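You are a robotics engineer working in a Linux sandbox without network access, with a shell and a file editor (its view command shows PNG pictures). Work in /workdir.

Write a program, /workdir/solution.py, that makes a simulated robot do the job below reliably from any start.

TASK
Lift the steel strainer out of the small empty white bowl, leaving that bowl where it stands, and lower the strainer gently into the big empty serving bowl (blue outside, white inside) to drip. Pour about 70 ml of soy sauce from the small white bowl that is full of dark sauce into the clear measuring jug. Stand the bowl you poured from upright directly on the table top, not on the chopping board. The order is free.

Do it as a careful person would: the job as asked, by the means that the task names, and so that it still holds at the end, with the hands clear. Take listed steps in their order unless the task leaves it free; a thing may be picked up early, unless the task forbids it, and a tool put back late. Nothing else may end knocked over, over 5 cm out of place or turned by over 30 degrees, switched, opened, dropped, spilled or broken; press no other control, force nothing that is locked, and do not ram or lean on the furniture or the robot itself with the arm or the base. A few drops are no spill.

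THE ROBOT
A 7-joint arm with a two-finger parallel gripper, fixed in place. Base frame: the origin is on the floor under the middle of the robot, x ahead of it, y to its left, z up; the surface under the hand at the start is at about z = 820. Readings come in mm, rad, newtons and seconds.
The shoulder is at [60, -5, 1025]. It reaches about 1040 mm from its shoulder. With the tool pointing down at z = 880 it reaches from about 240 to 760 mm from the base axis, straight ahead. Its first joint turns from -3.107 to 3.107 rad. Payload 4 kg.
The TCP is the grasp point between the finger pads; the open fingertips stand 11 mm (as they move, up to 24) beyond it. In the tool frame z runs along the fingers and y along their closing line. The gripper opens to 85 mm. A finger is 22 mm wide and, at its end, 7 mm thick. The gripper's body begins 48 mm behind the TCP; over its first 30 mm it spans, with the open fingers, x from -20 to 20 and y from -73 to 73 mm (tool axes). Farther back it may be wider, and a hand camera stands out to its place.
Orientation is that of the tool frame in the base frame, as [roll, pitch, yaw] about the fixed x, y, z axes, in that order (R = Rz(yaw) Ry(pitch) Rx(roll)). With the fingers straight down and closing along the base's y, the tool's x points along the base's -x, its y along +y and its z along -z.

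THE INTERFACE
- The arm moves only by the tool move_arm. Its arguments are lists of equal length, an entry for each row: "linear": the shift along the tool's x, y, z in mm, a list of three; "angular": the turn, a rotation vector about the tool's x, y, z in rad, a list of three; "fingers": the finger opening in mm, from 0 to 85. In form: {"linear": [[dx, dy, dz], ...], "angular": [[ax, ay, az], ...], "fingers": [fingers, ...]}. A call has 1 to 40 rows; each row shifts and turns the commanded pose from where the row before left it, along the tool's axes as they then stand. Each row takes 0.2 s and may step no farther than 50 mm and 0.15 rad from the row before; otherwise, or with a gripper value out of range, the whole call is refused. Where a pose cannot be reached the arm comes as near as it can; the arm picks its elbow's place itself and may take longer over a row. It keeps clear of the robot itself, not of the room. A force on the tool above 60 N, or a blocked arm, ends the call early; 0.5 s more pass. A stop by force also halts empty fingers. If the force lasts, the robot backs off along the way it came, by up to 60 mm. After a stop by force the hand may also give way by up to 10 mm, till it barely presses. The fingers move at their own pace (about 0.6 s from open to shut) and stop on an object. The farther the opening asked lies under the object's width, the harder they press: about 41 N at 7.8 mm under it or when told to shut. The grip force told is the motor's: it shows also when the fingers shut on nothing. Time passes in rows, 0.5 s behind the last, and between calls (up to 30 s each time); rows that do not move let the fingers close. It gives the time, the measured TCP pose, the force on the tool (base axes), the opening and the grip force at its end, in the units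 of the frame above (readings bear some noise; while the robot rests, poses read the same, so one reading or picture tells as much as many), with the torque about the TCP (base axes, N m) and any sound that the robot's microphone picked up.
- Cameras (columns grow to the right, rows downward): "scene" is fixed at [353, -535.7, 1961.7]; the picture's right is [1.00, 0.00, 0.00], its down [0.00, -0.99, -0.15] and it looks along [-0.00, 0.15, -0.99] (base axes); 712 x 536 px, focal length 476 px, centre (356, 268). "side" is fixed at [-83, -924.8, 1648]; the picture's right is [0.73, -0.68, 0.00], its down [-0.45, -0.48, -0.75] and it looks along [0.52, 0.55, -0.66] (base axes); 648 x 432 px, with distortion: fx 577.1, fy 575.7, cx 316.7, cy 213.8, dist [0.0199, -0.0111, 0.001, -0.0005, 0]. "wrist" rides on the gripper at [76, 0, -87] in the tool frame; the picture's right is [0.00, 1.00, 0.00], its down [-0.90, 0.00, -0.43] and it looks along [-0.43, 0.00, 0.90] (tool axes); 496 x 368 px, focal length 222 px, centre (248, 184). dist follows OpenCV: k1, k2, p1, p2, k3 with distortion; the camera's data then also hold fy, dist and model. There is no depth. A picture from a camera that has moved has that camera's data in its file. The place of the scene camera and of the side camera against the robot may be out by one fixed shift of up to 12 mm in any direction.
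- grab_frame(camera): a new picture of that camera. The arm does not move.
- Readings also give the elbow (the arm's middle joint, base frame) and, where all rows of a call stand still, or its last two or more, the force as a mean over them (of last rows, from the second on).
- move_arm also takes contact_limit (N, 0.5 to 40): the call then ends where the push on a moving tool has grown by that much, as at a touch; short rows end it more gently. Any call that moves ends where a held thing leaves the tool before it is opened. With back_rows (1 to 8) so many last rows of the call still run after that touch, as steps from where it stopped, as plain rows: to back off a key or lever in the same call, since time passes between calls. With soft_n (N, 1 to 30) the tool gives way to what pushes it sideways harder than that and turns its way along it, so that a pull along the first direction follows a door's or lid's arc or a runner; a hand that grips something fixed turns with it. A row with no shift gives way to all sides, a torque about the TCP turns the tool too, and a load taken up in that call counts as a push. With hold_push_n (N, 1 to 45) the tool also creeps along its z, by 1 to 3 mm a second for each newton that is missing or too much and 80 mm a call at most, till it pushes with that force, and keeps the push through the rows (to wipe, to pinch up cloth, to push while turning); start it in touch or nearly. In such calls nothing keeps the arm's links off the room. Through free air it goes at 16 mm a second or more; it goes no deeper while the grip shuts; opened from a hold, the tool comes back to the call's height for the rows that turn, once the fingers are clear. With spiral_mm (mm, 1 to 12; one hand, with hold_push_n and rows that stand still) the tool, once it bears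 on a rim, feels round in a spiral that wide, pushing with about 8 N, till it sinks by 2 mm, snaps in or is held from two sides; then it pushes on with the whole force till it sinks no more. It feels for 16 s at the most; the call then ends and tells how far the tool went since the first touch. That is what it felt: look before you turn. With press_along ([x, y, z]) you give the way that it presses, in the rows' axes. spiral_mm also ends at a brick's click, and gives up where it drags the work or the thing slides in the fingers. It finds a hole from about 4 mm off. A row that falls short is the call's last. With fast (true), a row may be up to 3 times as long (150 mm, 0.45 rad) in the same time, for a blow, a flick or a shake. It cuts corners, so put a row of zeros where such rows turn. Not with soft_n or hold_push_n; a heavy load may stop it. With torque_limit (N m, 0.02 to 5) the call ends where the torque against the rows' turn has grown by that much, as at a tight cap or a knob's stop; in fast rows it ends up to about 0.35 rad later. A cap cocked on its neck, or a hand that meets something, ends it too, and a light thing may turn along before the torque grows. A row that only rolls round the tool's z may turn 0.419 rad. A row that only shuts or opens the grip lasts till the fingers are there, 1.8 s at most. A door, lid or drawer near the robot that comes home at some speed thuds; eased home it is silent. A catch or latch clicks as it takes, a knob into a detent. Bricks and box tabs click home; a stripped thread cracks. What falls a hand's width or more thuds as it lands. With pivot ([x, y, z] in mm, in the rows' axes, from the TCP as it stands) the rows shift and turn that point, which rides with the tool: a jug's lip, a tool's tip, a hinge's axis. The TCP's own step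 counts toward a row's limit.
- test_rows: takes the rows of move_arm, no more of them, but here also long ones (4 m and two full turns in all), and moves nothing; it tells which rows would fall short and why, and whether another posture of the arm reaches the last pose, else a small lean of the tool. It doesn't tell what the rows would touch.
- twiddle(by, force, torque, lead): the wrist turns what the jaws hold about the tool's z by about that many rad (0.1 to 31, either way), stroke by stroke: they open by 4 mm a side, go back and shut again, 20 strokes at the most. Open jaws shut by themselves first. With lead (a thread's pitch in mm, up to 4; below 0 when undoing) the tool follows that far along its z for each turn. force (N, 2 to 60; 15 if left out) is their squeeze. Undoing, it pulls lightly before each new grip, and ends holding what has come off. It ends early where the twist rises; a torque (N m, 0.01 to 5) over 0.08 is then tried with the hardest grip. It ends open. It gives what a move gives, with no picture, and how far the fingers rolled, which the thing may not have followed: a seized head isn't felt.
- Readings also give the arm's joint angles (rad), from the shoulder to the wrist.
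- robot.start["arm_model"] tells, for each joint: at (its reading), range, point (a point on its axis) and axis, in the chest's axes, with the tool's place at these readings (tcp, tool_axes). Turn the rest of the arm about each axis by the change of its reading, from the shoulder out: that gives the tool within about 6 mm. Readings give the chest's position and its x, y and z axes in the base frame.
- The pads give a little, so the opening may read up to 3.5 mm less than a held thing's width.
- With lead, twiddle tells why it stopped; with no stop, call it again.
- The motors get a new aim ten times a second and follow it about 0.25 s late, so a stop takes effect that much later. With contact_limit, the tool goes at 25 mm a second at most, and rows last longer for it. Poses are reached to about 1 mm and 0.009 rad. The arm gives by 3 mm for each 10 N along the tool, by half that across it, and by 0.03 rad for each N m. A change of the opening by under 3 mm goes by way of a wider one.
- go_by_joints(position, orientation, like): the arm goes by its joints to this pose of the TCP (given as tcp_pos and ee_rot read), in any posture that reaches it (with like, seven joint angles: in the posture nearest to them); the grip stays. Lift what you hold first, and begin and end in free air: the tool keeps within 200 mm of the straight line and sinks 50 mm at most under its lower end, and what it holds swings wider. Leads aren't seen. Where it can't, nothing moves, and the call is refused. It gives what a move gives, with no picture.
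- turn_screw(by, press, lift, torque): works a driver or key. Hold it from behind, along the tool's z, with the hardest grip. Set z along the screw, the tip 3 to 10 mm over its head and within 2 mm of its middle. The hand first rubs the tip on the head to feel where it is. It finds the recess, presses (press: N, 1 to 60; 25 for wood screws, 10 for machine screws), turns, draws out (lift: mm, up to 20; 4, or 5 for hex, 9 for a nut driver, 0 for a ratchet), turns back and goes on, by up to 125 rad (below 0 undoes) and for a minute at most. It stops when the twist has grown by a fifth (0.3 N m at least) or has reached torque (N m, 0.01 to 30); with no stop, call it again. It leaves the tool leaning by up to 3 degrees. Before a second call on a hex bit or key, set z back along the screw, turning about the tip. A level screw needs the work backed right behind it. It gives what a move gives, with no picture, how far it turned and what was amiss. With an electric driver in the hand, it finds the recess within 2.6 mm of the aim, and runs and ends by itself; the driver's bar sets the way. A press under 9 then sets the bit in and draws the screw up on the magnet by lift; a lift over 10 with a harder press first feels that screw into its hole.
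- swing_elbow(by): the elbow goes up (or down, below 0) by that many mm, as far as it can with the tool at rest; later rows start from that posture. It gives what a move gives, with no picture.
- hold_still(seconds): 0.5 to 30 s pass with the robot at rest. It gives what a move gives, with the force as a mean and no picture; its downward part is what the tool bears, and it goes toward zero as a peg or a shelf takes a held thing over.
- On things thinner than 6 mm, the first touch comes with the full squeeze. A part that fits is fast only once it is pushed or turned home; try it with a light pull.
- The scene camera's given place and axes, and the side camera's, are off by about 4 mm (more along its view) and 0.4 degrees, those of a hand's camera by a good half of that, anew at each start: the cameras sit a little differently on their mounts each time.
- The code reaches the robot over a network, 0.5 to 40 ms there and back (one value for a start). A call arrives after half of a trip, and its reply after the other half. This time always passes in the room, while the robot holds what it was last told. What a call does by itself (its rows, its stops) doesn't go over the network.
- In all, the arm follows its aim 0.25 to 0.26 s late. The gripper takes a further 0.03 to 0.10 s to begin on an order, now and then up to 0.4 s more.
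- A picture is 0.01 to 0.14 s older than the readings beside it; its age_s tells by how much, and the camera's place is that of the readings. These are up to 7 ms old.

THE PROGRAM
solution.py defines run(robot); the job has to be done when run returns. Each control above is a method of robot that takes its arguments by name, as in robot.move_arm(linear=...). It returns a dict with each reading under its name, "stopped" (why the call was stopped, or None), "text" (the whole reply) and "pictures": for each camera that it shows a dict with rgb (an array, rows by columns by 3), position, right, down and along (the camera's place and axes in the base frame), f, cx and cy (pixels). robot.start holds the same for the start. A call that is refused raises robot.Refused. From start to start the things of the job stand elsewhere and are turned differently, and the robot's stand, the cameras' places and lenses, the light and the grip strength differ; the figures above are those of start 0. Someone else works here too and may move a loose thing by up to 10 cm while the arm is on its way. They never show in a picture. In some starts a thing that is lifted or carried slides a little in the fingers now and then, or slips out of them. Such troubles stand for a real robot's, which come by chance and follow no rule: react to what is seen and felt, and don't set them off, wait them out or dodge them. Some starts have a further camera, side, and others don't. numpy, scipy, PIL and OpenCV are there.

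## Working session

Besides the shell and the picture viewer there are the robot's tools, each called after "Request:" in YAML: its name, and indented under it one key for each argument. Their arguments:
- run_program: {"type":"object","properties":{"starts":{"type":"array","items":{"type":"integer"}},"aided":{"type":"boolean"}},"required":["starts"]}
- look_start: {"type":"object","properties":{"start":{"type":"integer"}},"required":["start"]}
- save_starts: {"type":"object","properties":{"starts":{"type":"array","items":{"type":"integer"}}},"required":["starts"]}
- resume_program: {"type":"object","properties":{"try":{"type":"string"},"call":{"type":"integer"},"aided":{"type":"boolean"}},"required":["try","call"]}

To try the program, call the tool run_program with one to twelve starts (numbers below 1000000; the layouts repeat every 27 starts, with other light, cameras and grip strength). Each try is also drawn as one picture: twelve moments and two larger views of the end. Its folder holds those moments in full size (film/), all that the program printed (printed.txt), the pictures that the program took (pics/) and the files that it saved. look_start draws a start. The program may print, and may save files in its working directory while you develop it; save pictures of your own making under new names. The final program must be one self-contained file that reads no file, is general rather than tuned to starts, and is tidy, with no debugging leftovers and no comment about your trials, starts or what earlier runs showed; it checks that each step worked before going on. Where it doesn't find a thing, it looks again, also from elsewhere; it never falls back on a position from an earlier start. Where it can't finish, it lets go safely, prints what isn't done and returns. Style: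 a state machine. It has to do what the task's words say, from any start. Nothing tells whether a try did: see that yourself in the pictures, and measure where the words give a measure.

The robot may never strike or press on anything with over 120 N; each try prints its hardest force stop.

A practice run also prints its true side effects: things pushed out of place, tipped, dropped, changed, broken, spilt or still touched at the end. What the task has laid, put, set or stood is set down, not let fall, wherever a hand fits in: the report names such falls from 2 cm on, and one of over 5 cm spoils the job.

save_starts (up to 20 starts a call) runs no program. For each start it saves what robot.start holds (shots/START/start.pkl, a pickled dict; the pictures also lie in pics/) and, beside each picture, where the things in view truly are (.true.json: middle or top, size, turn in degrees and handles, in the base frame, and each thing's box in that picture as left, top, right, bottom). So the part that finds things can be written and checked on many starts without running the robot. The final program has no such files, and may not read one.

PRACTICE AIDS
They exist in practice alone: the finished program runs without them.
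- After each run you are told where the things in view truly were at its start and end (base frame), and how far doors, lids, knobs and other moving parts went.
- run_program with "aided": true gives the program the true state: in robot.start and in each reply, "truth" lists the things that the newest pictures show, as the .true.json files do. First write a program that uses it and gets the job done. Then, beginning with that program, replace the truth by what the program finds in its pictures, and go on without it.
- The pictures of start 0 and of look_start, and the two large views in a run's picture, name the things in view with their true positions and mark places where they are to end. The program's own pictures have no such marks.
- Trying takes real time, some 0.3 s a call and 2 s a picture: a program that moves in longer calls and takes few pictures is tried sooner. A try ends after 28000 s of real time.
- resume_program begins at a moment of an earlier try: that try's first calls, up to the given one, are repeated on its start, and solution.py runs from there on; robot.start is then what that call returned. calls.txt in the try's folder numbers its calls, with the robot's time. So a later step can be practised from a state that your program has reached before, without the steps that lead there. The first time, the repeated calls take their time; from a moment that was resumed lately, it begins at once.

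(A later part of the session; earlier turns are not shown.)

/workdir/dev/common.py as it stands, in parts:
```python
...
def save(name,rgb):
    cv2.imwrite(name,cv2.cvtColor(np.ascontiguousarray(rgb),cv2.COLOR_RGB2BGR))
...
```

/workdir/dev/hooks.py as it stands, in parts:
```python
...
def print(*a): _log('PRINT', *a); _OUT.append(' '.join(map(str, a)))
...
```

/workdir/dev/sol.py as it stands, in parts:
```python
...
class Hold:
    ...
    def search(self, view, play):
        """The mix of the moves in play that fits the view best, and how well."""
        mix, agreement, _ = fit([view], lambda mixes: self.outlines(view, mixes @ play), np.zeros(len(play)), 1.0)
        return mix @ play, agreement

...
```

```bash
cd /workdir && python3 - <<'EOF'
from PIL import Image, ImageDraw
import glob
ims=[]
for d in sorted(glob.glob('runs/042_*')):
    f=sorted(glob.glob(d+'/film/*.png'))[-1]
    im=Image.open(f).convert('RGB').resize((480,361)); ImageDraw.Draw(im).text((5,5),d[-3:],fill=(255,0,0)); ims.append(im)
W=Image.new('RGB',(480*4,361*3))
for i,im in enumerate(ims): W.paste(im,(480*(i%4),361*(i//4)))
W.save('dev/end042.png')
EOF
```

```text
(no output)
```

View /workdir/dev/end042.png

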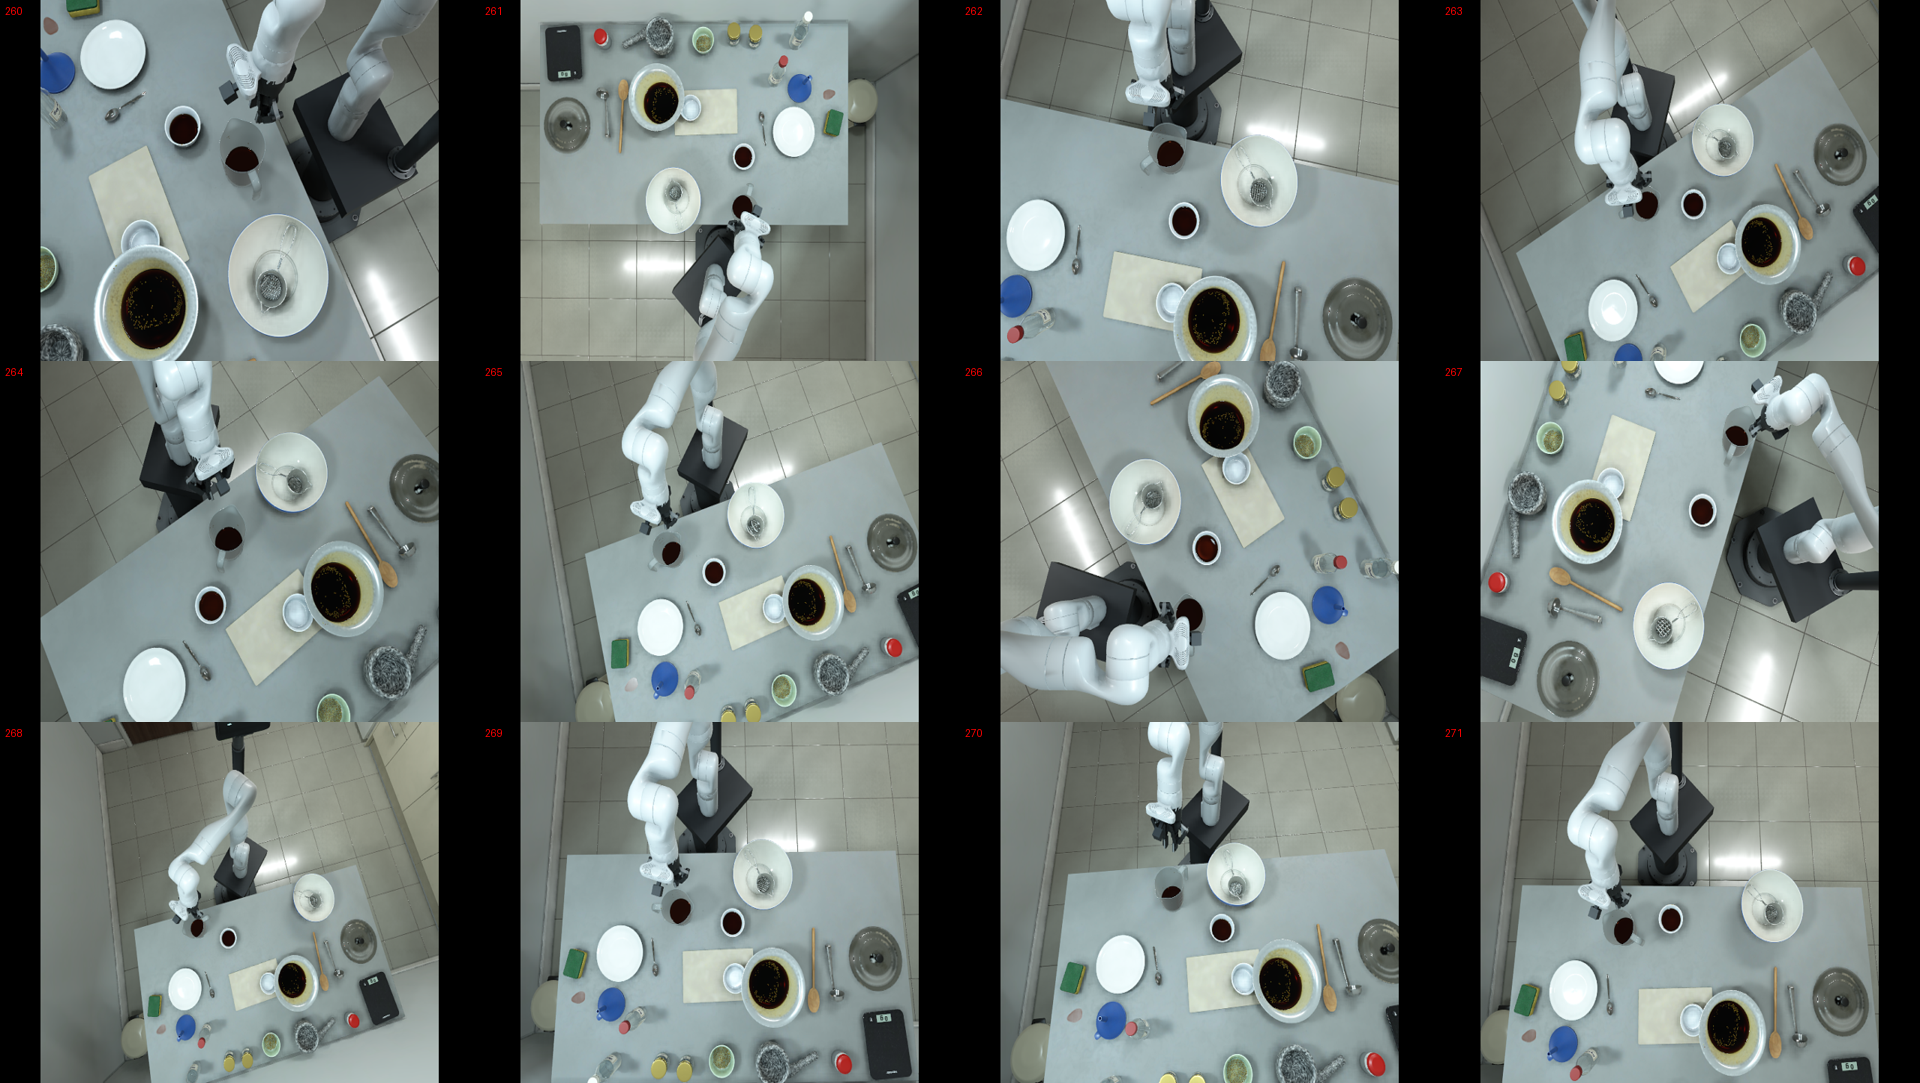

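```bash
cd /workdir && python3 - <<'EOF'
import glob,re,numpy as np
for pats in (['030','033'],['038','039'],['041','042'],['034','035','037','040']):
    v=[]
    for p in pats:
        for f in sorted(glob.glob(f'runs/{p}_*/printed.txt')):
            m=re.search(r'about (\d+) ml',open(f).read())
            if m: v.append(int(m.group(1)))
    v=np.sort(v); print(pats,len(v),v,v.mean().round(1),v.std().round(1))
EOF
cat runs/042_start261/printed.txt
```

```text
['030', '033'] 21 [65 66 66 67 67 67 69 69 69 70 70 72 72 72 73 74 74 75 76 77 80] 71.0 4.0
['038', '039'] 23 [66 66 67 67 68 68 68 68 69 70 71 71 71 73 73 73 73 74 74 75 75 75 78] 71.0 3.3
['041', '042'] 24 [65 65 65 65 66 66 66 66 66 67 67 68 68 69 70 71 71 71 71 74 76 76 77 81] 69.5 4.4
['034', '035', '037', '040'] 23 [65 66 66 66 67 67 67 69 69 70 71 71 71 72 72 72 72 72 73 74 74 79 79] 70.6 3.7
lift_bowl: a move ended early (stopped in row 9: the held thing left the tool; the commanded pose is now the measured one)
Done; about 71 ml poured.
The sauce bowl slipped from the fingers on the way, and may have spilt some sauce.
```

View /workdir/runs/042_start261/film.png

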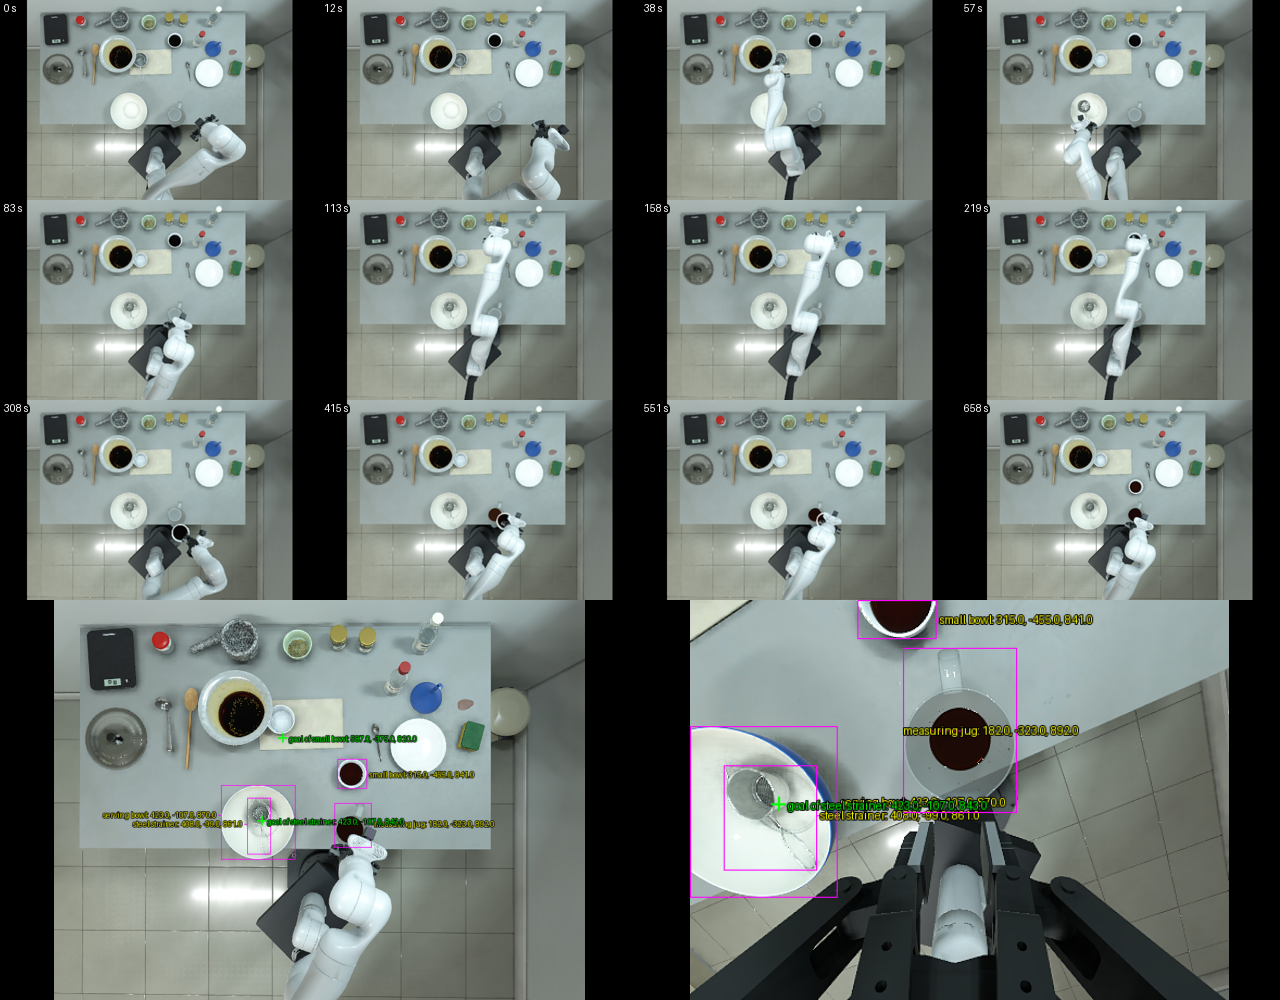

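```bash
cd /workdir && cmp solution.py runs/042_start271/solution.py && echo same-as-tried; grep -n '^import\|^from' solution.py; grep -n -i 'trial\|start [0-9]\|earlier\|debug\|TODO\|truth\|imwrite\|open(' solution.py; grep -n 'print(' solution.py; python3 - <<'EOF'
import ast,re
s=open('/workdir/solution.py').read(); t=ast.parse(s)
names=[n.name for n in ast.walk(t) if isinstance(n,(ast.FunctionDef,ast.ClassDef))]
names+=[x.id for n in t.body if isinstance(n,ast.Assign) for tg in n.targets for x in ast.walk(tg) if isinstance(x,ast.Name)]
names+=list({n.attr for n in ast.walk(t) if isinstance(n,ast.Attribute) and isinstance(n.ctx,ast.Store)})
print('used once only:',[n for n in set(names) if len(re.findall(r'\b'+n+r'\b',s))<2 and not n.startswith('__')])
EOF
wc -l solution.py
```

```text
same-as-tried
5:import enum
6:import functools
7:import itertools
8:from typing import NamedTuple
10:import cv2
11:import numpy as np
12:from scipy import ndimage
13:from scipy.spatial.transform import Rotation
990:                print(f"{state.__name__}: {setback}")
1188:                print("Not done:", part)
1190:            print(f"Done; about {self.poured:.0f} ml poured.")
1192:            print("The sauce bowl slipped from the fingers on the way, and may have spilt some sauce.")
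used once only: []
1466 solution.py
```

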